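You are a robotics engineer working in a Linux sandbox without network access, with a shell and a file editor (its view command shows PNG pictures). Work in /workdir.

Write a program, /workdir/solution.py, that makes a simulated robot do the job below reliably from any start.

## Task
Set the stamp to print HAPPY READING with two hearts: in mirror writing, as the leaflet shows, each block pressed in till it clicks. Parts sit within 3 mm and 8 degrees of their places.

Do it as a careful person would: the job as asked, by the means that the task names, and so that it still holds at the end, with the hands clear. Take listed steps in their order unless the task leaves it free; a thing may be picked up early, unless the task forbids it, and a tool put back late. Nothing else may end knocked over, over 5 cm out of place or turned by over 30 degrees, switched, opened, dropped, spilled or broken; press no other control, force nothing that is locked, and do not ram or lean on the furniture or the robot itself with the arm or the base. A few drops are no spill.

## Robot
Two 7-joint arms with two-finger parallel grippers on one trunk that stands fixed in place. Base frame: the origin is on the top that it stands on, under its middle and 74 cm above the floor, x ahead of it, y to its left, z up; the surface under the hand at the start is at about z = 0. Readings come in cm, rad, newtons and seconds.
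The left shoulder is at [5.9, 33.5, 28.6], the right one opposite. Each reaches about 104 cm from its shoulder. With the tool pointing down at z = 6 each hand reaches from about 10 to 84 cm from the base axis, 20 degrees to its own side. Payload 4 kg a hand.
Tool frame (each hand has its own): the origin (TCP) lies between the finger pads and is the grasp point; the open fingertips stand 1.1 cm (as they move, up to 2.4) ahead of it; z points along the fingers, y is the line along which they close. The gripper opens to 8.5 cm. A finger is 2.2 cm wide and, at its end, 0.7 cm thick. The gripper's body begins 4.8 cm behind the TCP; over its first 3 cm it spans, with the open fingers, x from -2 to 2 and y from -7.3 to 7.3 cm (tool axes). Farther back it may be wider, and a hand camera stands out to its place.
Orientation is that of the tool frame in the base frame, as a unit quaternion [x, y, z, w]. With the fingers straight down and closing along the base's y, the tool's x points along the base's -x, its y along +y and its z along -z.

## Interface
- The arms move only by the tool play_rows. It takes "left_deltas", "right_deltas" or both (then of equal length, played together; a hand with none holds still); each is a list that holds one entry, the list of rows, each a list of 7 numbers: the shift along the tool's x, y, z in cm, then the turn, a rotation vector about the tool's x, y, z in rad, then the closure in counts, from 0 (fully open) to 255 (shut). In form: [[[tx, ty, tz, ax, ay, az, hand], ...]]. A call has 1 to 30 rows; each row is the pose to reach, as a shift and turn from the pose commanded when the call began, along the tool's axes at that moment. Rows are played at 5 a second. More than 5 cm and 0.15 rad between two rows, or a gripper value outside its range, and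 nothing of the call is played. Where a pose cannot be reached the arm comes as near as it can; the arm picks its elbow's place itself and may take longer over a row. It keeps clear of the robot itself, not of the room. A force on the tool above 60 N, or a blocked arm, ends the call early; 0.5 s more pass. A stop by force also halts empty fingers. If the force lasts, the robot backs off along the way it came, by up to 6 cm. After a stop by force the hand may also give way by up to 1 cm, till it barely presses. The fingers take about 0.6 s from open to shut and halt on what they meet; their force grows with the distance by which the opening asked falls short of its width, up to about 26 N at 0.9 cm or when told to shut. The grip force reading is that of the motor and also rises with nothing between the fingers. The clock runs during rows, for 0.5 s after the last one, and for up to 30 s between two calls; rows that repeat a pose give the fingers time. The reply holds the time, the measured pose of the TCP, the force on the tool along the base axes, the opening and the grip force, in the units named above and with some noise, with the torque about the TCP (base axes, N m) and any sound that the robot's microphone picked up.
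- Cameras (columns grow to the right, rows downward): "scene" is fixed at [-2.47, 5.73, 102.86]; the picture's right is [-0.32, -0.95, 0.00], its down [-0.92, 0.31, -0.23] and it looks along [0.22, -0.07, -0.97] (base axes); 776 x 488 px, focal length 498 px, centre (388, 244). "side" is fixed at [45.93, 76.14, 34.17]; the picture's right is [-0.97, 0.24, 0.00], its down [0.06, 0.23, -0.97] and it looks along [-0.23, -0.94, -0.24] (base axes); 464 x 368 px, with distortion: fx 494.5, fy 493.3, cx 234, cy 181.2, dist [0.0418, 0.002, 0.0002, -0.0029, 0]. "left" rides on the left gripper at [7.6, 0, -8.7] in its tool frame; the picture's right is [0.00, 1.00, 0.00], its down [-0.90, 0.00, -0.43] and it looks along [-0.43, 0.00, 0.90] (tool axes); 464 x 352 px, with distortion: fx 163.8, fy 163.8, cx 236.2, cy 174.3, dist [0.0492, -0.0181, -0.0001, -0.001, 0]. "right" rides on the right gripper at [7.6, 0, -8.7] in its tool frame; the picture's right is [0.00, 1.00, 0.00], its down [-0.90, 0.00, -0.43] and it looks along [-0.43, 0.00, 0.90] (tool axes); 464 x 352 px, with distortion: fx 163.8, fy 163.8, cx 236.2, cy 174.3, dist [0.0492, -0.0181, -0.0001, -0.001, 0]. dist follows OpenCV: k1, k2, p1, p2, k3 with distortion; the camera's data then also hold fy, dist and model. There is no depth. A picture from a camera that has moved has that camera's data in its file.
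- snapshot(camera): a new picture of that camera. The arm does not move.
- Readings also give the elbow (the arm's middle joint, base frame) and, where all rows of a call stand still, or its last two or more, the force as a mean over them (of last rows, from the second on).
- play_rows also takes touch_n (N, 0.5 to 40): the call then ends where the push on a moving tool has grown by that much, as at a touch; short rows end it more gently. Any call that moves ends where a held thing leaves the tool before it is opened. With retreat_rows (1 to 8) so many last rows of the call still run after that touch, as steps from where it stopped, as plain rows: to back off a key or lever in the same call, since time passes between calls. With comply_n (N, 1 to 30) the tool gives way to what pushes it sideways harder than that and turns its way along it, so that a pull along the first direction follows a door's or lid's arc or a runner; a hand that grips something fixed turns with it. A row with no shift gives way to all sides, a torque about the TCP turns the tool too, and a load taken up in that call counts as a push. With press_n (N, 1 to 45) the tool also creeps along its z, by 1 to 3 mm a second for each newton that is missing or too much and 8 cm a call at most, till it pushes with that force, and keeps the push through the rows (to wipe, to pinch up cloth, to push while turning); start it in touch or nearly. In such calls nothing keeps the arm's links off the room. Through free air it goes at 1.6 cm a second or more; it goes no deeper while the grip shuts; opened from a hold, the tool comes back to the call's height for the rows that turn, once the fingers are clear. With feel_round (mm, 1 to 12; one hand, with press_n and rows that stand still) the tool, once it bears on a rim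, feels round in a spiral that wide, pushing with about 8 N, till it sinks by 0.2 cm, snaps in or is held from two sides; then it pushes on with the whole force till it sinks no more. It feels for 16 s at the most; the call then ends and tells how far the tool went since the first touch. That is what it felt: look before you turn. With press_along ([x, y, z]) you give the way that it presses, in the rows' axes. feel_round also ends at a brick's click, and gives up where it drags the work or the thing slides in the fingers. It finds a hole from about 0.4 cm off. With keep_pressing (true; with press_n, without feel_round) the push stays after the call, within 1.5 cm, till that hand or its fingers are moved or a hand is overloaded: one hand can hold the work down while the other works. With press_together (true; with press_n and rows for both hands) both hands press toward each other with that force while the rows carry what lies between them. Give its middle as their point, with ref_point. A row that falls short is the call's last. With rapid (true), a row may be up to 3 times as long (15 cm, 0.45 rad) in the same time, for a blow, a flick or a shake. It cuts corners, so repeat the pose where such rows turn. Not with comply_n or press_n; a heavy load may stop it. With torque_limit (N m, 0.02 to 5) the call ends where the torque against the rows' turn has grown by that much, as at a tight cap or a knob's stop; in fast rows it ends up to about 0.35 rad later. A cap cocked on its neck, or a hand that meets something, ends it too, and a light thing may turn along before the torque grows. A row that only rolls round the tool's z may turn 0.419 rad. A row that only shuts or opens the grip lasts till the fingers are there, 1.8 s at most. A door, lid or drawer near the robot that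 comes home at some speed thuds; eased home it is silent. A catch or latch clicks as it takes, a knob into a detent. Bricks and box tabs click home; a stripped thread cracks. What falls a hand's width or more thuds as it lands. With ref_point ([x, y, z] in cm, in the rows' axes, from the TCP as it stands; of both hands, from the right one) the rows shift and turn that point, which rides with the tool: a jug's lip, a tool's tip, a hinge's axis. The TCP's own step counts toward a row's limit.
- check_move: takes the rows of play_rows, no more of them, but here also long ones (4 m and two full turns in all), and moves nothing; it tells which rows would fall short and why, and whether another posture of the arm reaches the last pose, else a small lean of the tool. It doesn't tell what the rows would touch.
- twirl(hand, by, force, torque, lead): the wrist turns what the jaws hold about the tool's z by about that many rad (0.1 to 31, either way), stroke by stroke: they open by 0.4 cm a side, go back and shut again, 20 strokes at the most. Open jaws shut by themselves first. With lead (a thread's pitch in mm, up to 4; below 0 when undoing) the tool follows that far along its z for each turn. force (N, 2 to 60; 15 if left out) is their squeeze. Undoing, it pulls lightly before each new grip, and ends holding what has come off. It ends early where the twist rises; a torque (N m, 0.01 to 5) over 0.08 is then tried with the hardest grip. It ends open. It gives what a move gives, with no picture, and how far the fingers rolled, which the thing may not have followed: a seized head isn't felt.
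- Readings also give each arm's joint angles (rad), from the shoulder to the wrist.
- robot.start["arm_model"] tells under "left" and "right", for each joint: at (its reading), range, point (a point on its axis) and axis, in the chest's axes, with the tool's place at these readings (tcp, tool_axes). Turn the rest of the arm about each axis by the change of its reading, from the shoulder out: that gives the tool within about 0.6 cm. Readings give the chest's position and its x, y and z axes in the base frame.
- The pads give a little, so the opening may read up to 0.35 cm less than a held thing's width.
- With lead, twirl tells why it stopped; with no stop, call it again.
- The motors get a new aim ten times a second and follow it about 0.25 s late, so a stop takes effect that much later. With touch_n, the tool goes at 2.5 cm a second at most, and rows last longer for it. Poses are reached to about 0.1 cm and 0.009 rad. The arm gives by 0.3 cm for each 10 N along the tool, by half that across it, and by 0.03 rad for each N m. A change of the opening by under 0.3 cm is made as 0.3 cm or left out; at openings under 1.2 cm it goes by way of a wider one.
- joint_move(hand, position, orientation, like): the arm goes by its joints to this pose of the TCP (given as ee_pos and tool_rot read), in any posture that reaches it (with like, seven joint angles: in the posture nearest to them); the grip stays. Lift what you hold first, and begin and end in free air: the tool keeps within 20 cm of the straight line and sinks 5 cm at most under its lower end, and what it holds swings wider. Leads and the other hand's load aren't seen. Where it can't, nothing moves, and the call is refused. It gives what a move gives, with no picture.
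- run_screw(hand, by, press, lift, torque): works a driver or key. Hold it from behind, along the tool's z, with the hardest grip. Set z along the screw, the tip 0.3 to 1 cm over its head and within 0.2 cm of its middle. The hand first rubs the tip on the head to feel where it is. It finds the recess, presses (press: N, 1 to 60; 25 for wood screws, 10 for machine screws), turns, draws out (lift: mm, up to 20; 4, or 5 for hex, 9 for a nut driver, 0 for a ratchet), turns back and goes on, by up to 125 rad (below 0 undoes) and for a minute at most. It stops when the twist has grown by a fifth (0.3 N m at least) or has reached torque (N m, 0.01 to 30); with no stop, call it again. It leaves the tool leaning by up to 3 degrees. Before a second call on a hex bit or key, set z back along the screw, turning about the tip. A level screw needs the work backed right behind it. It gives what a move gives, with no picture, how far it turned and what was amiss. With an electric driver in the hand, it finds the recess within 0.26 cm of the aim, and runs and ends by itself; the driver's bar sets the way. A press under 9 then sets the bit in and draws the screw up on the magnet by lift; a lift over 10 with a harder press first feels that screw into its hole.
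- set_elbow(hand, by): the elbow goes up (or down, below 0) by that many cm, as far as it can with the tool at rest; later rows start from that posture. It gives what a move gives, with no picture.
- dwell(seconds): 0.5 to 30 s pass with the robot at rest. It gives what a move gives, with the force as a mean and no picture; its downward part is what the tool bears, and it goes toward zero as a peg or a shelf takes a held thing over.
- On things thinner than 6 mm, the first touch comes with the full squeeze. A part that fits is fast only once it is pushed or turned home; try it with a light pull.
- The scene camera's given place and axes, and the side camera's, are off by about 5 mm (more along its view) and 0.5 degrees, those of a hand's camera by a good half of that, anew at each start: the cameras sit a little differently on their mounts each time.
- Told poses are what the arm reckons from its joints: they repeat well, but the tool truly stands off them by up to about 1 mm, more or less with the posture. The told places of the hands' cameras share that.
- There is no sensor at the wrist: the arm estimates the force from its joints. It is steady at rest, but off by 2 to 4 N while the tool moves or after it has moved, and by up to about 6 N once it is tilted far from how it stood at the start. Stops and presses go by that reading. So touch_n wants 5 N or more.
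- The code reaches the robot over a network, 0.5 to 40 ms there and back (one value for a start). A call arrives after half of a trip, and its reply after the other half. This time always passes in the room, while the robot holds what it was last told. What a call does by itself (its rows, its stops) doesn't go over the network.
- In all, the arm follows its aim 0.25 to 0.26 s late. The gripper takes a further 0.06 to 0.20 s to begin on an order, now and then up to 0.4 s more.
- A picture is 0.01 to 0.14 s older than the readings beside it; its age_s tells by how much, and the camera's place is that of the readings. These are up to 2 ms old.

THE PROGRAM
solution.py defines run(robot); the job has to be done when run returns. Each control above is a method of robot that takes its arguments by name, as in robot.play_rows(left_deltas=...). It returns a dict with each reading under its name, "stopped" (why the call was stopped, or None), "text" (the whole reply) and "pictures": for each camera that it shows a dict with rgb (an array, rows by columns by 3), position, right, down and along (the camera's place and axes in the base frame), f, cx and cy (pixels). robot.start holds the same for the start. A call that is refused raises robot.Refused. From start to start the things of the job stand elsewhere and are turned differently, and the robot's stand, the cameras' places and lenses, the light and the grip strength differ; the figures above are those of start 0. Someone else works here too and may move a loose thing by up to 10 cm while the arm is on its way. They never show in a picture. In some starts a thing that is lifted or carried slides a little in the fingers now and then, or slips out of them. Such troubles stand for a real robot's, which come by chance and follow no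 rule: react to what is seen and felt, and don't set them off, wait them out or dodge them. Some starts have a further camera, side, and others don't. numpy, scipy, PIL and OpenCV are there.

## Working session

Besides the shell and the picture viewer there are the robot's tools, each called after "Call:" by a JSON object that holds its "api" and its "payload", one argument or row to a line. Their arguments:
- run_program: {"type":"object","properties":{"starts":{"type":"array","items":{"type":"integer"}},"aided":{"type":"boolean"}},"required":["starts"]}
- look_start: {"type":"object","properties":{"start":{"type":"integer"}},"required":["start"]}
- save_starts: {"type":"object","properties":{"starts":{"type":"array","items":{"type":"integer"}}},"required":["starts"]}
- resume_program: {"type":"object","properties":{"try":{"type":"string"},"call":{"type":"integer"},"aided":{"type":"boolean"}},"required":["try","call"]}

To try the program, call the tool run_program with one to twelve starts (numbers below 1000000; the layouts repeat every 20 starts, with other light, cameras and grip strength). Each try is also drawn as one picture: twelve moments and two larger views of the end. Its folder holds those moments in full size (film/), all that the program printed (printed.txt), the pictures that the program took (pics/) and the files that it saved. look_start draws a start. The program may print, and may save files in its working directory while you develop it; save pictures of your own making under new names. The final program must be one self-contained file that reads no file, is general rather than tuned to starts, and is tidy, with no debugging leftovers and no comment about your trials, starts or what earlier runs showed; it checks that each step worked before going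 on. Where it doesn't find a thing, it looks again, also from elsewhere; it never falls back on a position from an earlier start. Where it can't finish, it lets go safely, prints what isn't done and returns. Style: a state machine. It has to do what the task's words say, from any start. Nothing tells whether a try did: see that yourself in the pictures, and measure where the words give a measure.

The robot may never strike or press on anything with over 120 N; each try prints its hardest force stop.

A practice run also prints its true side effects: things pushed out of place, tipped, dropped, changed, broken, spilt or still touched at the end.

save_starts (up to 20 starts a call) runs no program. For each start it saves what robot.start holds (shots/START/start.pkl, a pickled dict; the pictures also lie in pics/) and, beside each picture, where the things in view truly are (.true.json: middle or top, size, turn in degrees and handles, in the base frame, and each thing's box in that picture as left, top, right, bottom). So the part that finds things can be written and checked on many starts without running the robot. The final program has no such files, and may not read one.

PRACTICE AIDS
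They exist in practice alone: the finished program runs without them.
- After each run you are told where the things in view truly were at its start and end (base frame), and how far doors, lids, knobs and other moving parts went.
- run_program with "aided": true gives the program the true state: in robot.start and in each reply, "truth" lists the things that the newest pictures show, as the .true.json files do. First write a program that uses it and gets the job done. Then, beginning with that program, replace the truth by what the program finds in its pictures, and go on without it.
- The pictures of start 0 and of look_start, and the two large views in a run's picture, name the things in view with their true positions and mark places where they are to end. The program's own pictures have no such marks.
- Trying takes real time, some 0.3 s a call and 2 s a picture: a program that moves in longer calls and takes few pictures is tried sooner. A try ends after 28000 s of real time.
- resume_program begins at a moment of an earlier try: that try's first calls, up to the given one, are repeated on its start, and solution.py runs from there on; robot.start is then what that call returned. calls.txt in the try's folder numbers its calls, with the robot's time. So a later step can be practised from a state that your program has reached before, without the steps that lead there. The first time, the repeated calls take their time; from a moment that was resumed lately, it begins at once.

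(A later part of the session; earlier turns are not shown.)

```bash
cd /workdir && head -62 runs/010_start11/log.txt; grep held runs/010_start11/log.txt | head -12; wc -l solution.py; grep -c . solution.py
```

```text
   0.0 locate left None
   0.0 calibrate left None
   7.2   shot 0
  10.6   shot 1
  14.0   shot 2
  14.0   calibration [-0.01  0.21 -0.07] 0.11
  14.0 choose left None
  14.0 calibrate left None
  25.4   shot 3
  29.2   shot 4
  32.6   shot 5
  32.6   calibration [ 0.07  0.12 -0.15] 0.09
  32.6 choose right None
  32.6 search right 0
  38.1   shot 6
  38.1   search [ 7.  -0.   1.8] 10 YDAP*IPH*N
  38.1 choose right 0
  38.1 search right 0
  42.0   shot 7
  42.0   search [ 13.  -27.    1.8] 12 YD*IPH*NPAGE
  42.0 choose right 0
  42.0 search right 0
  46.9   shot 8
  46.9   search [ 37.  -33.    1.8] 12 Y*IPHNPAGDE*
  46.9 choose right 0
  46.9 search right 0
  52.0   shot 9
  52.0   search [25.  -6.   1.8] 12 YPHNPAGEI**D
  52.0 choose right 0
  52.0 search right 0
  56.0   shot 10
  56.0   search [34.  21.   1.8] 14 PHNPAGEI**DARY
  56.0 choose right 0
  56.0 inspect right 0
  62.1   shot 11
  62.1   block * 0.97 [20.43 -5.73  2.05]
  62.1 decide right 0
  62.1   plan right cost 2.1 set angle 0 open 4.2
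  62.1 approach right 0
  65.9   shot 12
  65.9   near 0.97 [ 0.   -0.01 -0.13] [ 0.    0.   -0.02] z 1.92
  65.9 grasp right 0
  70.4   width 2.27 off [-0.03  0.03  0.01 -0.   -0.   -0.  ]
  71.1 carry right 0
  74.5 align right 0
  74.5   shot 13
  74.5   mount [ 0.05  0.02 -0.   -0.    0.    0.  ] False
  74.5   held 0.73 [-0.62  0.39  0.  ] mm width 2.27
  74.5 MISHAP the block has slid in the fingers
  74.5 recover right 0
  74.5 carry right 0
  74.5 put_down right 0
  77.3   shot 14
  80.2   put [38.   18.5   2.05] short 0.06 push -0.4
  82.0 inspect right 0
  83.4   shot 15
  83.4   MOUNT LOST
  83.4   block * 0.99 [38.08 18.54  2.05]
  83.4 decide right 0
  83.4   plan right cost 1.7 set angle 0 open 4.2
  83.4 approach right 0
  87.1   shot 16
  74.5   held 0.73 [-0.62  0.39  0.  ] mm width 2.27
  95.3   held 0.74 [0.04 0.33 0.  ] mm width 2.33
 118.1   held 0.73 [-0.23  0.34  0.  ] mm width 2.27
 139.1   held 0.72 [-0.01  0.38 -0.  ] mm width 2.27
 160.6   held 0.71 [-0.48  0.3   0.  ] mm width 2.27
 181.7   held 0.72 [0.21 0.52 0.  ] mm width 2.27
 203.0   held 0.73 [-0.22  0.25  0.  ] mm width 2.27
 223.8   held 0.73 [-0.51  0.57  0.  ] mm width 2.27
 246.4   held 0.75 [-0.14  0.33  0.  ] mm width 2.27
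 267.4   held 0.74 [0.08 0.48 0.  ] mm width 2.27
 288.7   held 0.72 [-0.46  0.83  0.01] mm width 2.27
 310.8   held 0.75 [-0.79  0.43  0.01] mm width 2.33
1710 solution.py
1404
```

```bash
cd /workdir && ls && wc -l src/* && cat src/10_head.py src/15_dbg.py src/20_geometry.py src/30_arm.py
```

```text
dev
pics
runs
shots
solution.py
src
start0
   31 src/10_head.py
    9 src/15_dbg.py
  131 src/20_geometry.py
  114 src/30_arm.py
  167 src/40_view.py
  124 src/42_faces.py
   88 src/44_wood.py
  178 src/50_cell.py
  266 src/60_hand.py
  133 src/70_plan.py
  469 src/80_job.py
 1710 total
"""Set the greeting stamp to print HAPPY READING with two hearts.

The hands' cameras find and read the blocks. In the leaflet's order each block is
picked, stood upright first where need be, set in its socket and pressed till it clicks.
Lengths are in cm; a pose is a 4 x 4 matrix in the base frame.
"""
import functools
import itertools
from collections import Counter, namedtuple

import cv2
import numpy as np
from scipy.optimize import least_squares
from scipy.spatial.transform import Rotation

# The kit. A block's frame lies in its middle: z out of its face, y to the top of its glyph.
# The mount's frame lies in the middle of its top, with the axes of a block that is set in it.
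TEXT = "*HAPPY*READING"                  # in the leaflet's order; * is a heart
BLOCK = np.array([2.1, 2.3, 2.5])
PEG = np.array([1.3, 1.6, 0.8])
BODY_MIDDLE = np.array([0.0, 0.0, PEG[2] / 2])
MOUNT = np.array([18.4, 10.4, 2.6])
SOCKET = np.array([1.37, 1.67])
SOCKETS = np.array([[(3 - k) * 2.25, y, 0.0] for y in (2.5, -2.5) for k in range(7)])
SEAT_HEIGHT = BLOCK[2] / 2 - PEG[2]
MAT = np.array([76.0, 33.0, 0.8])
MOUNT_TOP = MAT[2] + MOUNT[2]

X, Y, Z = np.eye(3)
TOOL_DOWN = np.diag([-1.0, 1.0, -1.0])
FULLY_OPEN = 8.5
import pickle, time  #DBG
np.set_printoptions(precision=2, suppress=True, linewidth=170)  #DBG
LOG, SHOTS, CELL = [], [], []  #DBG
def log(*a):  #DBG
    open('log.txt', 'a').write('%6.1f ' % (CELL[0].readings['clock'] if CELL else 0) + ' '.join(str(x) for x in a) + '\n')  #DBG
def record(hand, reply):  #DBG
    c = hand.cell; p = dict(reply['pictures'][hand.name]); rgb = p.pop('rgb'); n = len(SHOTS)  #DBG
    cv2.imwrite('s%03d.png' % n, rgb[:, :, ::-1]); SHOTS.append(1); log('  shot', n)  #DBG
    pickle.dump(dict(cam=hand.name, p=p, pose=hand.pose, width=hand.width, corr=hand.correction, load=hand.load, mat=c.mat, mount=c.mount, seated=set(c.seated), loose=[tuple(b) for b in c.loose], joints={h.name: h.joints for h in (hand, hand.other)}, truth=reply.get('truth')), open('s%03d.pkl' % n, 'wb'))  #DBG


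# ---------------------------------------------------------------- geometry

Box = namedtuple("Box", "pose half rounding", defaults=[0.0])


def spin(axis, angle):
    """Rotation matrices about a unit axis."""
    cross = np.cross(np.eye(3), axis)
    angle = np.asarray(angle, float)[..., None, None]
    return np.eye(3) + np.sin(angle) * cross + (1 - np.cos(angle)) * (cross @ cross)


def frame(position=(0, 0, 0), rotation=np.eye(3)):
    position = np.asarray(position, float)
    pose = np.zeros(np.broadcast_shapes(position.shape[:-1], rotation.shape[:-2]) + (4, 4))
    pose[..., :3, :3], pose[..., :3, 3], pose[..., 3, 3] = rotation, position, 1
    return pose


def level(x, y, z, yaw):
    return frame((x, y, z), spin(Z, yaw))


def inverse(pose):
    return np.linalg.inv(pose)


def place(pose, points):
    """Points of a frame, or of many frames, in the parent's axes."""
    return points @ np.swapaxes(pose[..., :3, :3], -1, -2) + pose[..., None, :3, 3]


def shifted(pose, shift):
    return frame(shift) @ pose


def nudged(pose, step):
    """The pose after a shift and a turn about its own origin, both in the parent's axes."""
    step = np.asarray(step, float)
    turn = Rotation.from_rotvec(step[..., 3:]).as_matrix()
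    return frame(pose[..., :3, 3] + step[..., :3], turn @ pose[..., :3, :3])


def difference(start, end):
    """The shift and turn from one pose to another, in the axes of the first."""
    step = inverse(start) @ end
    return np.concatenate([step[..., :3, 3], Rotation.from_matrix(step[..., :3, :3]).as_rotvec()], -1)


def length(vectors):
    return np.linalg.norm(vectors, axis=-1)


def apart(first, second):
    return length(first[..., :3, 3] - second[..., :3, 3])


def yaw_of(pose):
    return np.arctan2(pose[..., 1, 0], pose[..., 0, 0])


def wrapped(angle, period=2 * np.pi):
    return (angle + period / 2) % period - period / 2


def straight(start, end, step=4.5, turn=0.14):
    """Poses on the straight way between two, without the first."""
    shift, rotation = np.split(difference(start, end), 2)
    count = int(max(1, np.ceil(length(shift) / step), np.ceil(length(rotation) / turn)))
    share = np.arange(1, count + 1)[:, None] / count
    return start @ frame(share * shift, Rotation.from_rotvec(share * rotation).as_matrix())


def span_box(low, high, pose=np.eye(4), rounding=0.0):
    low, high = np.minimum(low, high), np.maximum(low, high)
    return Box(pose @ frame((low + high) / 2), (high - low) / 2, rounding)


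def rod(start, end, radius):
    start, end = np.asarray(start, float), np.asarray(end, float)
    turn = Rotation.align_vectors([end - start], [Z])[0].as_matrix()
    return Box(frame((start + end) / 2, turn), Z * length(end - start) / 2, radius)


def moved_boxes(pose, boxes, rounding=0.0):
    return [Box(pose @ box.pose, box.half, box.rounding + rounding) for box in boxes]


def box_skin(box, spacing):
    """Points all over the surface of a box."""
    axes = [np.linspace(-half, half, int(np.ceil(2 * half / spacing)) + 1) for half in box.half]
    points = np.array(list(itertools.product(*axes)))
    return place(box.pose, points[np.isclose(np.abs(points), box.half).any(1)])


def gap(points, boxes, most=5.0):
    """The distance of each point from the nearest box, below zero inside of one."""
    flat = points.reshape(-1, 3)
    result = np.full(len(flat), most)
    for box in boxes:
        reach = np.abs(box.pose[:3, :3]) @ box.half + box.rounding + most
        near = np.flatnonzero(np.abs(flat[:, 2] - box.pose[2, 3]) < reach[2])
        for axis in (1, 0):
            near = near[np.abs(flat[near, axis] - box.pose[axis, 3]) < reach[axis]]
        out = np.abs((flat[near] - box.pose[:3, 3]) @ box.pose[:3, :3]) - box.half
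        distance = length(np.maximum(out, 0)) + np.minimum(out.max(1), 0) - box.rounding
        result[near] = np.minimum(result[near], distance)
    return result.reshape(points.shape[:-1])


def hidden(eye, points, boxes):
    """Whether a box stands between the eye and each point."""
    result = np.zeros(points.shape[:-1], bool)
    for box in boxes:
        origin = (eye - box.pose[:3, 3]) @ box.pose[:3, :3]
        rays = (points - eye) @ box.pose[:3, :3] + 1e-9
        half = box.half + box.rounding
        first, second = (-half - origin) / rays, (half - origin) / rays
        enter, leave = np.minimum(first, second).max(-1), np.maximum(first, second).min(-1)
        result |= (enter < leave) & (enter < 1) & (leave > 0)
    return result


BODY = span_box(-BLOCK / 2 + Z * PEG[2], BLOCK / 2)
BLOCK_BOXES = [BODY, Box(frame(Z * (PEG[2] - BLOCK[2]) / 2), PEG / 2)]
BLOCK_CORNERS = np.vstack([box_skin(box, 9) for box in BLOCK_BOXES])
BLOCK_SKIN = np.vstack([box_skin(box, 1.2) for box in BLOCK_BOXES])
MOUNT_BOX = Box(frame(-Z * MOUNT[2] / 2), MOUNT / 2)
TABLE = span_box((-200, -200, -50), (200, 200, 0))


# ---------------------------------------------------------------- the robot's shape and reach

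TRUNK = [rod((0, 0, -5), (0, 0, 5), 5.2), span_box((-11, -2.8, 8.2), (7.4, 2.8, 10.9)),
         rod((0.3, 0, 11), (-20, 0, 80), 2.0)]
HOUSINGS = [span_box((5.5, -2, -12.3), (9.8, 2, -7.8)), span_box((-6.2, -2, -12.5), (-3, 2, -7.5)),
            span_box((-3.8, -4.2, -15), (3.8, 4.2, -7.2)), span_box((0, -4.6, -18.5), (8, 4.6, -15))]
PALM = HOUSINGS[2]
CAMERA_SPOT = np.array([7.6, 0, -8.7])
TWISTS = (0.0, 0.5, -0.5, 1.0, -1.0)     # of the upper arm; at 0 the elbow stands highest


def fingertip(opening):
    """How far the fingertips stand ahead of the TCP; the fingers swing on links of 5.75 cm."""
    return np.sqrt(5.75 ** 2 - (opening / 2 - 0.55) ** 2) - 3.32


def finger_boxes(opening):
    tip, inner = fingertip(opening), opening / 2
    links = [(1.1, 0.72, -1.0, 0.0), (1.1, 1.15, -2.2, -1.0), (1.35, 1.7, -3.6, -2.2),
             (1.35, 3.0, -5.4, -3.6), (2.0, 1.4, -9.5, -4.6), (1.4, min(4.0, 7.3 - inner), -11.0, -5.4)]
    return [span_box((-width, side * inner, tip + back), (width, side * (inner + thickness), tip + front))
            for width, thickness, back, front in links for side in (1, -1)]


@functools.lru_cache
def gripper_skin(opening):
    boxes = finger_boxes(opening) + HOUSINGS
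    return np.vstack([box_skin(box, 0.56 if k < 4 else 1.4 if k < 8 else 2.3) for k, box in enumerate(boxes)])


class Arm:
    """The kinematics of one arm, for many postures at once."""

    def __init__(self, model, chest):
        self.at, self.limits = np.array(model["at"]), np.array(model["range"])
        self.points = np.array(model["point"]) + chest
        self.axes = np.array(model["axis"]) / length(model["axis"])[:, None]
        self.tool = frame(np.array(model["tcp"]) + chest, np.array(model["tool_axes"]).T)
        self.shoulder = np.append(self.points[0, :2], self.points[1, 2])
        self.upper, self.fore = length(self.points[[3, 5]] - self.points[[1, 3]])
        self.wrist = length(self.points[5] - self.tool[:3, 3])
        self.pedestal = [rod(self.shoulder * [1, 1, 0], self.shoulder - 13 * Z, 4.8),
                         rod(self.shoulder - 6 * Z, self.shoulder, 6.5)]

    def forward(self, joints):
        """The tool's poses, and a point on each joint's axis and its direction."""
        rotation, shift, points, axes = np.eye(3)[None].repeat(len(joints), 0), 0, [], []
        for k in range(7):
            points.append(rotation @ self.points[k] + shift)
            axes.append(rotation @ self.axes[k])
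            rotation = rotation @ spin(self.axes[k], joints[:, k] - self.at[k])
            shift = points[-1] - rotation @ self.points[k]
        return frame(shift, rotation) @ self.tool, np.stack(points, 1), np.stack(axes, 1)

    def solve(self, poses, twist):
        """The joints that reach each pose with this twist of the upper arm, and how far they miss it."""
        target, pointing = poses[:, :3, 3], poses[:, :3, 2]
        wrist = target - self.wrist * pointing - self.shoulder
        out = length(wrist[:, :2])
        span = np.clip(length(wrist), 20, self.upper + self.fore - 0.5)
        joints = np.zeros((len(poses), 7))
        joints[:, 0] = np.arctan2(wrist[:, 1], wrist[:, 0]) * np.sign(self.axes[0, 2])
        joints[:, 3] = np.arccos((span ** 2 - self.upper ** 2 - self.fore ** 2) / (2 * self.upper * self.fore))
        joints[:, 1] = np.arctan2(out, wrist[:, 2]) - np.arcsin(self.fore * np.sin(joints[:, 3]) / span)
        lean = np.arctan2((pointing[:, :2] * wrist[:, :2]).sum(1) / out, -pointing[:, 2])
        joints[:, 5] = np.pi - lean - joints[:, 1] - joints[:, 3]
        free = [0, 1, 3, 4, 5]
        for turn in range(15):
            joints[:, 2] = twist * min(1, turn / 4)
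            tool, points, axes = self.forward(joints)
            error = np.hstack([target - tool[:, :3, 3], 30 * (pointing - tool[:, :3, 2])])
            rates = np.concatenate([np.cross(axes, tool[:, None, :3, 3] - points),
                                    30 * np.cross(axes, tool[:, None, :3, 2])], 2)[:, free]
            step = np.linalg.solve(rates @ rates.swapaxes(1, 2) + 2 * np.eye(5), rates @ error[..., None])[..., 0]
            joints[:, free] += step / np.maximum(1, 2 * np.abs(step).max(1, keepdims=True))
        tool, _, axes = self.forward(joints)
        joints[:, 6] = np.arctan2((np.cross(tool[:, :3, 0], poses[:, :3, 0]) * axes[:, 6]).sum(1),
                                  (tool[:, :3, 0] * poses[:, :3, 0]).sum(1))
        return joints, length(error)

    def follow(self, joints, poses):
        """The postures that rows through these poses lead to: the joints move as little as they can."""
        postures = []
        for pose in poses:
            for _ in range(3):
                tool, points, axes = (part[0] for part in self.forward(joints[None]))
                error = (difference(tool, pose).reshape(2, 3) @ tool[:3, :3].T * [[1], [30]]).ravel()
                rates = np.hstack([np.cross(axes, tool[:3, 3] - points), 30 * axes])
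                joints = joints + rates @ np.linalg.solve(rates.T @ rates + 0.5 * np.eye(6), error)
            postures.append(joints)
        return np.array(postures)

    def slack(self, joints):
        """How far the nearest joint is from its end."""
        return np.minimum(joints - self.limits[:, 0], self.limits[:, 1] - joints).min(-1)

    def link_gap(self, joints, boxes):
        """How far the links stay from the boxes, and the wrist from the arm's own pedestal."""
        tool, points, _ = self.forward(joints)
        flange = tool[:, :3, 3] - 14 * tool[:, :3, 2]
        share = np.linspace(0, 1, 7)[:, None]
        links = [start[:, None] + share * (end - start)[:, None] for start, end in
                 ((points[:, 2], points[:, 3]), (points[:, 3], points[:, 5]), (points[:, 5], flange))]
        return np.min([gap(links[0], boxes, 14).min(1) - 6.0, gap(links[1], boxes, 14).min(1) - 5.5,
                       gap(links[2], boxes + self.pedestal, 14).min(1) - 4.8], 0)

    def boxes(self, joints):
        """The room that the arm takes in one posture."""
        tool, points, _ = (part[0] for part in self.forward(joints[None]))
        return self.pedestal + [rod(points[1], points[3], 6.0), rod(points[3], points[5], 5.5),
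                                rod(points[5], tool[:3, 3] - 12 * tool[:3, 2], 5.0),
                                span_box((-6, -7, -18), (10, 7, 2), tool)]
```

```bash
cd /workdir && cat src/40_view.py src/42_faces.py
```

```text
# ---------------------------------------------------------------- pictures

def lookup(image, pixels):
    """The image's values at these pixels."""
    count = pixels.size // 2
    table = np.zeros((count // 512 + 1, 512, 2), np.float32)
    table.reshape(-1, 2)[:count] = pixels.reshape(-1, 2)
    values = cv2.remap(image, table, None, cv2.INTER_LINEAR, borderMode=cv2.BORDER_REPLICATE)
    return values.reshape((-1,) + image.shape[2:])[:count].reshape(pixels.shape[:-1] + image.shape[2:])


def grid(*axes):
    return np.stack(np.meshgrid(*axes, indexing="ij"), -1)


def steps(reach, step):
    return np.arange(-round(reach / step), round(reach / step) + 1) * step


PLAN_STEP = 0.25
PLAN = grid(np.arange(0, 65, PLAN_STEP), np.arange(-70, 70, PLAN_STEP), [0])[:, :, 0]


class View:
    """A picture without distortion, its camera's pose, and the boxes that block its sight."""

    def __init__(self, picture, correction=np.eye(4), blinds=()):
        self.told = frame(picture["position"], np.array([picture[axis] for axis in ("right", "down", "along")]).T)
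        self.pose, self.blinds = self.told @ correction, list(blinds)
        self.lens = np.array([[picture["f"], 0, picture["cx"]],
                              [0, picture.get("fy", picture["f"]), picture["cy"]], [0, 0, 1]])
        self.size = np.array(picture["rgb"].shape[1::-1])
        self.source = cv2.initUndistortRectifyMap(self.lens, np.array(picture.get("dist", np.zeros(5))), None,
                                                  self.lens, tuple(self.size), cv2.CV_32FC2)[0]
        self.rgb = cv2.remap(np.float32(picture["rgb"]), self.source, None, cv2.INTER_LANCZOS4,
                             borderMode=cv2.BORDER_REPLICATE).clip(0, 255)
        self.log, self.green = np.log(self.rgb + 6), self.rgb[..., 1].copy()

    @property
    def eye(self):
        return self.pose[:3, 3]

    def pixels(self, points, pose=None):
        pose = self.pose if pose is None else pose
        seen = (points - pose[:3, 3]) @ (pose[:3, :3] @ self.lens.T)
        return seen[..., :2] / np.maximum(seen[..., 2:], 1e-3)

    def rays(self, pixels):
        """The directions of sight through these pixels."""
        rays = np.insert(pixels, 2, 1, -1) @ (self.pose[:3, :3] @ np.linalg.inv(self.lens)).T
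        return rays / length(rays)[..., None]

    def at_height(self, point, height):
        """Where the line of sight through the point is at this height."""
        return self.eye + (point - self.eye) * ((height - self.eye[2]) / (point[..., 2:] - self.eye[2]))

    def shows(self, points, boxes=()):
        pixels = self.pixels(points)
        within = [((where > 2) & (where < self.size - 3)).all(-1) for where in (pixels, lookup(self.source, pixels))]
        return within[0] & within[1] & ~hidden(self.eye, points, self.blinds + list(boxes))

    def sample(self, image, points):
        return lookup(image, self.pixels(points))


def ramp(values, zero, one):
    return np.clip((values - zero) / (one - zero), 0, 1)


def plan_view(view, match, height, boxes=()):
    """A map of the work top at this height: 1 where the pixels match, -1 where not, 0 where unseen."""
    points = PLAN + height * Z
    near = ramp(length(points - view.eye) / (view.eye[2] - height), 2.2, 1.4)
    return np.float32((2 * view.sample(np.float32(match), points) - 1) * near * view.shows(points, boxes))


def find_rectangle(plan, size, height, yaws):
    """How well a level rectangle can cover the matching part of a map, up to 1, and its pose there."""
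    offsets = grid(*[steps(length(size[:2]) / 2 + 2, PLAN_STEP)] * 2)
    fits = []
    for yaw in yaws:
        out = (np.abs(offsets @ spin(Z, yaw)[:2, :2]) - size[:2] / 2).max(-1)
        kernel = np.float32(2 * ramp(out, PLAN_STEP / 2, -PLAN_STEP / 2) - ramp(out, 2.5, 1.5))
        cover = cv2.filter2D(plan, -1, kernel, borderType=cv2.BORDER_CONSTANT) / np.abs(kernel).sum()
        fits.append((cover.max(), level(*PLAN.reshape(-1, 3)[cover.argmax(), :2], height, yaw)))
    return max(fits, key=lambda fit: fit[0])


# ---------------------------------------------------------------- the mount

Edges = namedtuple("Edges", "points normals")
Marks = namedtuple("Marks", "points pixels normals sought")


def outline(middle, size, spacing):
    """Points along the sides of a level rectangle, clear of its corners, with their normals."""
    points, normals = [], []
    for (axis, across), side in itertools.product(((0, 1), (1, 0)), (1, -1)):
        for along in steps(size[across] / 2 - 0.3 - spacing / 2, spacing):
            normals.append(side * np.eye(3)[axis])
            points.append(middle + normals[-1] * size[axis] / 2 + np.eye(3)[across] * along)
    return np.array([points, normals])


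MOUNT_EDGES = Edges(*np.hstack([outline(0, MOUNT, 0.4)]
                               + [outline(socket, SOCKET, 0.3) * [[[1]], [[-1]]] for socket in SOCKETS]))


def edge_marks(view, pose, edges, reach, boxes):
    """Where the picture shows the edges of a thing that lies near this pose."""
    offsets = steps(reach, 0.03)
    lines = place(pose, edges.points + edges.normals * np.r_[-0.2, 0.2][:, None, None])
    points, normals = (part[view.shows(lines, boxes).all(0)] for part in edges)
    lines = place(pose, points[:, None] + normals[:, None] * offsets[:, None])
    across = 0.1 * normals[:, None] @ pose[:3, :3].T
    contrast = length(view.sample(view.rgb, lines + across) - view.sample(view.rgb, lines - across))
    peak = (contrast * (1 - 0.5 * (offsets / reach) ** 2)).argmax(1)
    strength = contrast[np.arange(len(peak)), peak]
    weights = np.maximum(contrast - 0.6 * strength[:, None], 1e-9) * (np.abs(offsets - offsets[peak, None]) < 0.2)
    found = place(pose, points + normals * (weights @ offsets / weights.sum(1))[:, None])
    pixels = view.pixels(found)
    along = view.pixels(found + 0.1 * np.cross(Z, normals) @ pose[:3, :3].T) - pixels
    clear = strength > 0.12 * length(view.sample(view.rgb, found))
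    return Marks(points[clear], pixels[clear], (along[:, ::-1] * [1, -1] / length(along)[:, None])[clear], len(points))


def mark_misses(view, marks, pose, camera=None):
    return ((view.pixels(place(pose, marks.points), camera) - marks.pixels) * marks.normals).sum(1)


def robust_fit(misses, spread, start=0.0):
    """The changes, each likely within its spread, that leave the least misses in pixels."""
    spread = np.array(spread)
    return least_squares(lambda change: np.r_[np.arcsinh(misses(change) / 0.25), 2 * change / spread],
                         start + 0 * spread, x_scale=np.minimum(spread, 0.1), ftol=1e-4).x


def fit_edges(view, guess, edges, boxes=(), doubt=1.0, reaches=(0.45, 0.3, 0.3)):
    """The pose of a level thing by its edges, the marks found, and how many of them agree with it."""
    spread, change = [5, 5, 0.08 * doubt, 0.003 * doubt, 0.003 * doubt, 1], np.zeros(6)
    for reach in reaches:
        marks = edge_marks(view, nudged(guess, change), edges, reach, boxes)
        change = robust_fit(lambda change: mark_misses(view, marks, nudged(guess, change)), spread, change)
    pose = nudged(guess, change)
    return pose, marks, (np.abs(mark_misses(view, marks, pose)) < 0.7).sum()


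def calibrate(views, marks, mount):
    """The camera's correction and the mount's pose that explain several views of the mount together."""
    def misses(change):
        pose, correction = nudged(mount, change[:6]), nudged(np.eye(4), change[6:])
        return np.concatenate([mark_misses(view, found, pose, view.told @ correction)
                               for view, found in zip(views, marks)])

    change = robust_fit(misses, [5, 5, 0.08, 0.003, 0.003, 1, 0.4, 0.4, 0.7, 0.006, 0.006, 0.006])
    return nudged(np.eye(4), change[6:]), nudged(mount, change[:6]), np.median(np.abs(misses(change)))


def search_mount(view, guess, boxes=()):
    """The pose near the guess at which the mount's edges show the most contrast."""
    changes = grid(steps(1.5, 0.25), steps(1.5, 0.25), [0], [0], [0], steps(0.09, 0.03)).reshape(-1, 6)
    poses = nudged(guess, changes)
    points, normals = (part[view.shows(place(guess, MOUNT_EDGES.points), boxes)][::2] for part in MOUNT_EDGES)
    top, void = (view.sample(view.log[..., 0], place(poses, points + side * normals)) for side in (-0.2, 0.2))
    return poses[np.clip(top - void, -0.3, 0.3).sum(1).argmax()]


# ---------------------------------------------------------------- the blocks' faces

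BOWL = [(56, -73), (56, 74), (-12, 75), (-44, 61), (-57, 32), (-44, 3), (-16, -11), (56, -12)]
LOBE = [(0, -49), (62, 10), (70, 35), (58, 56), (35, 61), (15, 48), (0, 30)]
GLYPHS = {      # the mirrored strokes, in tenths of a mm
    "*": [LOBE + [(-x, y) for x, y in LOBE[::-1]]],
    "A": [[(-56, -73), (0, 72), (56, -73)], [(-38, -29), (38, -29)]],
    "D": [[(56, -74), (56, 74), (10, 74), (-29, 59), (-53, 22), (-53, -22), (-29, -59), (10, -74), (56, -74)]],
    "E": [[(-45, 74), (56, 74), (56, -74), (-45, -74)], [(-24, 0), (56, 0)]],
    "G": [[(-39, 60), (-7, 75), (26, 65), (51, 33), (56, -9), (40, -49), (9, -71), (-24, -67), (-51, -41),
           (-52, -8), (-9, -8)]],
    "H": [[(-57, 73), (-57, -73)], [(57, 73), (57, -73)], [(-57, 0), (57, 0)]],
    "I": [[(-26, 74), (26, 74)], [(-26, -74), (26, -74)], [(0, 74), (0, -74)]],
    "N": [[(-57, 73), (-56, -72), (56, 72), (57, -73)]],
    "P": [BOWL],
    "R": [BOWL, [(-2, -11), (-56, -72)]],
    "Y": [[(-56, 73), (0, 0), (56, 73)], [(0, 0), (0, -73)]],
}
REVERSIBLE = "HIN"      # these look the same after half a turn
GLYPH_HEIGHT = 1.19
FACE = grid(steps(0.9, 0.1), steps(1.0, 0.1), [GLYPH_HEIGHT]).reshape(-1, 3)
GROUND_STEP = 1 / 6
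DISC = np.array([cell for cell in itertools.product(range(-6, 7), repeat=2) if length(cell) < 6.2])
DISC_YAWS = np.radians(np.arange(0, 360, 10))

Reading = namedtuple("Reading", "match label pose")


def draw_glyph(label):
    canvas = np.zeros((301, 301), np.uint8)
    strokes = [np.int32(stroke) + 150 for stroke in GLYPHS[label]]
    cv2.polylines(canvas, strokes, False, 255, 27)
    if label == "*":
        cv2.fillPoly(canvas, strokes, 255)
    return cv2.GaussianBlur(np.float32(canvas) / 255, (0, 0), 7)


def standardised(values):
    values = values - values.mean(-1, keepdims=True)
    return values / (length(values)[..., None] + 1e-6)


DRAWINGS = {label: draw_glyph(label) for label in GLYPHS}
INK = {label: lookup(drawing, FACE[:, :2] * 100 + 150) for label, drawing in DRAWINGS.items()}
DISC_PATTERNS = np.vstack([standardised(-lookup(drawing, DISC @ spin(Z, DISC_YAWS)[:, :2, :2] * GROUND_STEP * 100 + 150))
                           for drawing in DRAWINGS.values()])


def refine(misfit, pose, spread, rounds=5):
    """The pose with the least misfit, its shifts and turns each likely within the spread."""
    free = np.flatnonzero(spread)
    probes = 0.04 * np.vstack([np.zeros(6), np.eye(6)[free], -np.eye(6)[free]])
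    trust, change = 1 / np.array(spread, float)[free] ** 2, np.zeros(6)
    for _ in range(rounds):
        values = misfit(nudged(pose, change + probes))
        rates = np.subtract(*np.split(values[1:], 2)) / 0.08
        change[free] -= np.linalg.solve(rates @ rates.T + np.diag(trust), rates @ values[0] + trust * change[free])
    return nudged(pose, change)


def fit_face(views, guess, label, spread, boxes=()):
    """Fit the glyph to the pictures; the match is the worst of them, 1 at best."""
    parts = [view.shows(place(guess, FACE), boxes) for view in views]
    if min(part.mean() for part in parts) < 0.7:
        return Reading(0.0, label, guess)

    def misfits(poses):
        return [standardised(view.sample(view.green, place(poses, FACE[part]))) + standardised(INK[label][part])
                for view, part in zip(views, parts)]

    pose = refine(lambda poses: 40 * np.hstack(misfits(poses)), guess, spread)
    match = 1 - max(length(misfit) for misfit in misfits(pose)) ** 2 / 2
    return Reading(match * has_face_colours(views[-1], pose, label, parts[-1]), label, pose)


def has_face_colours(view, pose, label, part):
    colours, share = view.sample(view.log, place(pose, FACE[part])), INK[label][part]
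    plate, ink = colours[share < 0.2], colours[share > 0.7]
    warmth = plate[:, 0] - plate[:, 2]
    red, green, blue = np.median(ink, 0) - np.median(plate, 0)
    if not -0.3 < np.median(warmth) < 0.55 or np.ptp(np.percentile(warmth, [15, 85])) > 0.45:
        return False
    return green < -0.5 and red > green + 0.5 if label == "*" else green < -0.25 and red < min(green, blue) + 0.15


def ground_below(view, height):
    """A fine level grid over what the camera sees sharply enough."""
    reach = min(30, 1.4 * (view.eye[2] - height))
    return view.eye * [1, 1, 0] + grid(*[steps(reach, GROUND_STEP)] * 2, [height])[:, :, 0]


def peaks(image, least):
    """The places of the peaks in an image of the ground, the highest first."""
    places = np.argwhere((image >= cv2.dilate(image, np.ones((15, 15)))) & (image > least))
    return places[np.argsort(-image[tuple(places.T)])]


def find_faces(view, ground, searched):
    """The glyphs that face up at about the ground's height, within its searched part."""
    green = view.sample(view.green, ground)
    closed = cv2.morphologyEx(green, cv2.MORPH_CLOSE, cv2.getStructuringElement(cv2.MORPH_ELLIPSE, (11, 11)))
    places = np.argwhere(searched & (cv2.blur(1 - green / (closed + 1), (9, 9)) > 0.08))
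    padded = np.pad(green, 6, "edge")

    def matches(places):
        patches = padded[places[:, :1] + DISC[:, 0] + 6, places[:, 1:] + DISC[:, 1] + 6]
        return (standardised(patches) @ DISC_PATTERNS.T).reshape(len(places), len(GLYPHS), len(DISC_YAWS))

    best = np.zeros_like(green)
    for part in np.array_split(places, len(places) // 5000 + 1):
        best[tuple(part.T)] = matches(part).max((1, 2))
    readings = []
    for peak in peaks(best, 0.65):
        nearby = np.clip(peak + grid(*[np.arange(-2, 3)] * 2).reshape(-1, 2), 0, len(green) - 1)
        scores, fits = matches(nearby).swapaxes(0, 1), []
        for label, score in zip(GLYPHS, scores):
            if score.max() > scores.max() - 0.12:
                spot, turn = np.unravel_index(score.argmax(), score.shape)
                guess = level(*ground[tuple(nearby[spot])] - GLYPH_HEIGHT * Z, DISC_YAWS[turn])
                fits.append(fit_face([view], guess, label, [0.3, 0.3, 0, 0, 0, 0.2]))
        readings.append(max(fits, key=lambda fit: fit.match))
    return [reading for reading in readings if reading.match > 0.8]
```

```bash
cd /workdir && cat src/44_wood.py src/50_cell.py
```

```text
# ---------------------------------------------------------------- the blocks' wooden bodies

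WOOD = [span_box((-1.05, -1.15, -0.45), (1.05, 1.15, 0.85)), BLOCK_BOXES[1]]
PLATE = span_box((-1.03, -1.13, 0.85), (1.03, 1.13, 1.1))
RESTS = np.array([np.eye(3), spin(X, np.pi), spin(X, np.pi / 2), spin(Y, np.pi / 2), spin(X, 1.1), spin(Y, 1.05)])
WINDOW = np.array([cell for cell in grid(*[steps(2.8, 0.13)] * 2, [0]).reshape(-1, 3) if length(cell) < 2.8])


def resting(rotations, spot):
    """Blocks turned like this that rest on the level of the spot, their middles above it."""
    lowest = (BLOCK_CORNERS @ rotations.swapaxes(-1, -2))[..., 2].min(-1)
    return frame(spot - lowest[..., None] * Z, rotations)


def wood_tone(view, points, on_mount):
    """A measure in which the blocks' wood stands out from the table and the mat, or from the mount."""
    red, green, blue = np.moveaxis(view.sample(view.log, points), -1, 0)
    return 2 * green - 1.4 * red if on_mount else np.maximum(red - blue, 0.1)


def find_wood(view, ground, searched, on_mount=False):
    """Points of the ground through which the camera sees a patch of wood as large as a block."""
    def opened(image, size):
        return cv2.morphologyEx(image, cv2.MORPH_OPEN, cv2.getStructuringElement(cv2.MORPH_ELLIPSE, (size, size)))

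    tone = cv2.blur(wood_tone(view, ground, on_mount), (3, 3))
    wood = opened(np.float32(ramp(tone - opened(tone, 31), 0.1, 0.3) * searched), 7)
    return ground[tuple(peaks(cv2.GaussianBlur(wood, (0, 0), 4), 0.3).T)]


def cover(poses, box, eye, rays):
    """How much of each line of sight this part of a block covers, for many poses."""
    poses = poses @ box.pose
    origin, rays = (eye - poses[..., None, :3, 3]) @ poses[..., :3, :3], rays @ poses[..., :3, :3]
    x, y, z = box.half
    widths = np.abs(rays) @ [[0, z, y], [z, 0, x], [y, x, 0]]
    outside = ((np.abs(np.cross(origin, rays)) - widths) / np.sqrt(1.0001 - rays ** 2)).max(-1)
    return ramp(outside, 0.14, -0.14)


class Silhouette:
    """The wood that one picture shows around a point."""

    def __init__(self, view, point, boxes, on_mount):
        facing = Rotation.align_vectors([view.eye - point], [Z])[0].as_matrix()
        points, radius = point + WINDOW @ facing.T, length(WINDOW)
        tone, shown = wood_tone(view, points, on_mount), view.shows(points + 3 * (points - view.eye) / length(point - view.eye), boxes)
        ground, wood = np.median(tone[radius > 2]), np.percentile(tone[radius < 1.3], 70)
        contrast = max(wood - ground, 0.2)
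        self.wood = ramp(tone, ground + 0.2 * contrast, ground + 0.8 * contrast)[shown]
        self.eye, self.points = view.eye, points[shown]
        self.rays = (self.points - view.eye) / length(self.points - view.eye)[:, None]

    def expected(self, poses):
        wood = np.maximum(*(cover(poses, box, self.eye, self.rays) for box in WOOD))
        face_first = ((self.eye - poses[..., :3, 3]) * poses[..., :3, 2]).sum(-1) > 0.85
        return wood * (1 - face_first[..., None] * cover(poses, PLATE, self.eye, self.rays))

    def centred(self, poses):
        """The poses, shifted on the level so that their wood is centred on the wood seen."""
        seen, expected = (share @ self.points / (share.sum(-1, keepdims=True) + 1e-6)
                          for share in (self.wood, self.expected(poses)))
        sight = self.rays.mean(0)
        return shifted(poses, seen - expected - (seen - expected)[:, 2:] * sight / sight[2])


def fit_body(views, spot, boxes=(), on_mount=False):
    """The pose of a block that rests near the spot, by its silhouettes."""
    silhouettes = [Silhouette(view, spot + 1.2 * Z, boxes, on_mount) for view in views]
    amount = sum((silhouette.wood ** 2).sum() for silhouette in silhouettes) + 1e-6

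    def misfit(poses):
        return np.concatenate([each.expected(poses) - each.wood for each in silhouettes], -1)

    def reading(pose):
        return Reading(1 - length(misfit(pose)) ** 2 / amount, None, pose)

    fits = []
    for rest in RESTS:
        poses = silhouettes[0].centred(resting(spin(Z, np.radians(np.arange(0, 360, 18))) @ rest, spot))
        fits.append(reading(refine(misfit, poses[length(misfit(poses)).argmin()], [1, 1, 0, 0, 0, 1], 4)))
    best = max(fits, key=lambda fit: fit.match)
    if best.match < 0.9 and len(views) > 1:
        leaning = [reading(refine(misfit, fit.pose, [1, 1, 0.5, 0.5, 0.5, 1], 8)) for fit in fits]
        best = max([best] + leaning, key=lambda fit: fit.match + 0.04 * (fit is best))
    return best


# ---------------------------------------------------------------- what is known of the work place

FACE_ABOVE_FOOT = BLOCK[2] / 2 + GLYPH_HEIGHT
SOCKET_FLOOR = MOUNT_TOP - PEG[2] + 0.1      # where the peg rests before it is pressed in
SUPPORTS = (0.0, MAT[2], SOCKET_FLOOR, MOUNT_TOP)
CUBE = box_skin(Box(np.eye(4), np.array([1.3, 1.3, 1.1])), 9)


def within(pose, size, points, margin=0.0):
    """Whether the points lie over a level rectangle."""
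    return (np.abs((points - pose[:3, 3]) @ pose[:3, :2]) < size[:2] / 2 + margin).all(-1)


def face_of(block):
    return place(block.pose, GLYPH_HEIGHT * Z[None])[0]


def standing_on(view, block, support):
    """The block, moved along the line of sight to its face till it stands on this support."""
    face = face_of(block)
    return block._replace(pose=shifted(block.pose, view.at_height(face, support + FACE_ABOVE_FOOT) - face))


def in_line(view, point, other, reach):
    """Whether the line of sight through one point passes the other."""
    return length(view.at_height(point, other[2]) - other) < reach


def block_boxes(block, rounding=0.0):
    """The room that a loose block takes; one that was only glimpsed gets a match of 0 and more room."""
    if block.match == 0:
        return [Box(block.pose, np.array([0.9, 0.9, 0.4]), 1.0 + rounding)]
    return moved_boxes(block.pose, BLOCK_BOXES, rounding)


class Cell:
    """The latest readings, and where the mat, the mount and the blocks were last seen."""

    def __init__(self, readings):
        self.readings = dict(readings)
        self.clicks = 0
        self.blue = np.zeros((2,) + PLAN.shape[:2], np.float32)
        self.mat = self.mount = None
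        self.loose = []          # the blocks that lie about; unread ones have no label
        self.seated = set()      # the sockets that hold their block
        self.unseen = np.zeros((0, 3))
        self.last_seen = {}      # by label
        self.failed_tools = []   # poses at which a grip went wrong

    def note(self, reply):
        self.readings.update(reply)
        self.clicks += sum(line.count("snap") + line.count("click")
                           for line in reply["text"].splitlines() if "heard" in line)
        return reply

    def seat(self, slot):
        return self.mount @ frame(SOCKETS[slot] + SEAT_HEIGHT * Z)

    def surroundings(self):
        """The leaflet that leans behind the mat, and the wall."""
        lean = self.mat @ frame((0, MAT[1] / 2 + 0.5, -MAT[2]), spin(X, np.radians(-32)))
        return [span_box((-45, 0, 0), (45, 30, 33), lean), span_box((58, -150, 0), (90, 150, 200), self.mat)]

    def seated_boxes(self, rounding=0.0):
        return [Box(self.seat(slot) @ BODY.pose, BODY.half, rounding) for slot in self.seated]

    def stamp(self, rounding=0.0):
        """The mount and the blocks that are set in it."""
        return [] if self.mount is None else moved_boxes(self.mount, [MOUNT_BOX], rounding) + self.seated_boxes(rounding)

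    def things(self, without=None):
        loose = [box for block in self.loose if block is not without for box in block_boxes(block)]
        return [TABLE, span_box(MAT * [-0.5, -0.5, -1], MAT * [0.5, 0.5, 0], self.mat)] + self.stamp() + loose

    def support(self, point):
        if within(self.mount, MOUNT, point):
            return MOUNT_TOP
        return MAT[2] * within(self.mat, MAT, point, 0.2)

    def nearest(self, point, reach):
        """The loose block at this point, if there is one."""
        near = [block for block in self.loose if length((block.pose[:3, 3] - point)[:2]) < reach]
        return min(near, key=lambda block: length(block.pose[:3, 3] - point), default=None)

    def replace(self, old, new=None):
        self.loose = [block for block in self.loose if block is not old] + ([] if new is None else [new])

    def find_mat(self, views, weight=1.0):
        """Add what the pictures show of the blue mat to the earlier ones."""
        for view in views:
            plan = plan_view(view, ramp(view.log[..., 2] - view.log[..., 0], 0.1, 0.3), MAT[2], self.stamp())
            self.blue += weight * np.array([plan, np.abs(plan)])
        match, pose = find_rectangle(self.blue[0] / (self.blue[1] + 1e-3), MAT, MAT[2], np.radians(steps(2, 0.5) - 90))
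        if match > 0.4:
            self.mat = pose
        return match > 0.4

    def spot_mount(self, views, boxes=()):
        """Roughly where the brown mount lies, turned the way it was last or else as the mat, if it shows."""
        plans = [plan_view(view, ramp(view.log[..., 0] - view.log[..., 1], 0.03, 0.22), MOUNT_TOP, boxes) for view in views]
        plan = np.sum(plans, 0) / np.maximum(1, np.abs(plans).sum(0)) * within(self.mat, MAT, PLAN, 4)
        former = yaw_of(self.mat if self.mount is None else self.mount)
        match, pose = find_rectangle(np.float32(plan), MOUNT, MOUNT_TOP, former + np.radians(np.arange(-90, 90, 5)))
        return pose if match > 0.2 else None

    def track_mount(self, view, boxes=(), doubt=1.0):
        """Fit the mount to the picture, wherever it is in it. Gives the edge marks, or None if it is not there."""
        former = self.mount
        for attempt in range(3):
            guess = self.spot_mount([view], boxes) if attempt == 2 else former
            if guess is None:
                continue
            self.mount = guess
            if attempt:
                self.mount = search_mount(view, guess, [*boxes, *self.seated_boxes(0.5)])
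            self.mount, marks, agreeing = fit_edges(view, self.mount, MOUNT_EDGES, [*boxes, *self.seated_boxes(0.1)],
                                                    doubt * (1 + 2 * attempt))
            if agreeing > max(45, 0.8 * marks.sought):
                return marks
        self.mount = former
        return None

    def shows_mount(self, view, boxes):
        points = place(self.mount, MOUNT_EDGES.points)
        return (view.shows(points, [*boxes, *self.seated_boxes(0.3)]) & (length(points - view.eye) < 30)).sum() > 80

    def read_seat(self, view, slot):
        """How well the picture shows the right glyph, the right way round, in this socket."""
        reading = fit_face([view], self.seat(slot), TEXT[slot], [0.1, 0.1, 0, 0, 0, 0.05])
        log('  seat', slot, '%.2f' % reading.match, difference(self.seat(slot), reading.pose)[[0, 1, 5]])  #DBG
        return reading.match * (apart(reading.pose, self.seat(slot)) < 0.2)

    def forget_search(self):
        """Count the whole top within reach as not yet searched."""
        points = place(self.mat, grid(steps(48, 3), np.arange(-39, 15, 3.0), [1]).reshape(-1, 3))
        self.unseen = points[points[:, 0] > -5]

    def sight_blocks(self, view, boxes):
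        """The loose blocks in a picture: those with their face up, and patches of wood that are none of them."""
        low, high = ground_below(view, 2.9), ground_below(view, MOUNT_TOP + 2)
        open_top = ((low - self.mat[:3, 3]) @ self.mat[:3, 1] < MAT[1] / 2 - 1.5) & (low[..., 0] > -8)
        over_mount = within(self.mount, MOUNT, high, 0.5)
        faces = []
        for block in find_faces(view, low, open_top & view.shows(low, [*boxes, *self.stamp()])):
            on_mat = standing_on(view, block, MAT[2])
            faces.append(on_mat if within(self.mat, MAT, face_of(on_mat), 0.2) else standing_on(view, block, 0.0))
        raised = find_faces(view, high, over_mount & view.shows(view.at_height(high, 4.9), [*boxes, *self.seated_boxes()]))
        faces += [standing_on(view, block, MOUNT_TOP - 0.3) for block in raised]
        blocks, boxes = [], list(boxes)
        for block in sorted(faces, key=lambda block: -block.match):
            if not any(in_line(view, face_of(block), face_of(other), 1.5) for other in blocks):
                blocks.append(block)
                boxes += block_boxes(block, 0.3)
        clear = open_top & view.shows(view.at_height(low, 0), boxes + self.stamp(0.3))
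        for point in find_wood(view, low, clear):
            point = view.at_height(point, 1.3 + MAT[2] * within(self.mat, MAT, view.at_height(point, 1.7)))
            blocks.append(Reading(0, None, frame(point)))
        return blocks

    def observe(self, view, boxes=()):
        """Bring the loose blocks up to date with a picture. Gives those that it shows."""
        def plain(points):
            sight = view.eye - points
            clear = view.shows(points[..., None, :] + CUBE, [*boxes, *self.stamp(-0.3)]).all(-1)
            return clear & (length(sight) < 30) & (sight[..., 2] > 0.72 * length(sight))

        def same(old, new):
            return in_line(view, new.pose[:3, 3], old.pose[:3, 3], 1.5 if new.label else 2.0)

        seen = self.sight_blocks(view, boxes)
        kept = [old for old in self.loose
                if not (plain(old.pose[:3, 3]) or any(same(old, new) and new.label and not old.match for new in seen))]
        self.loose = kept + [new for new in seen if not any(same(old, new) for old in kept)]
        self.unseen = self.unseen[~plain(self.unseen)]
        self.last_seen.update({block.label: block.pose[:3, 3] for block in self.loose})
        return seen
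```

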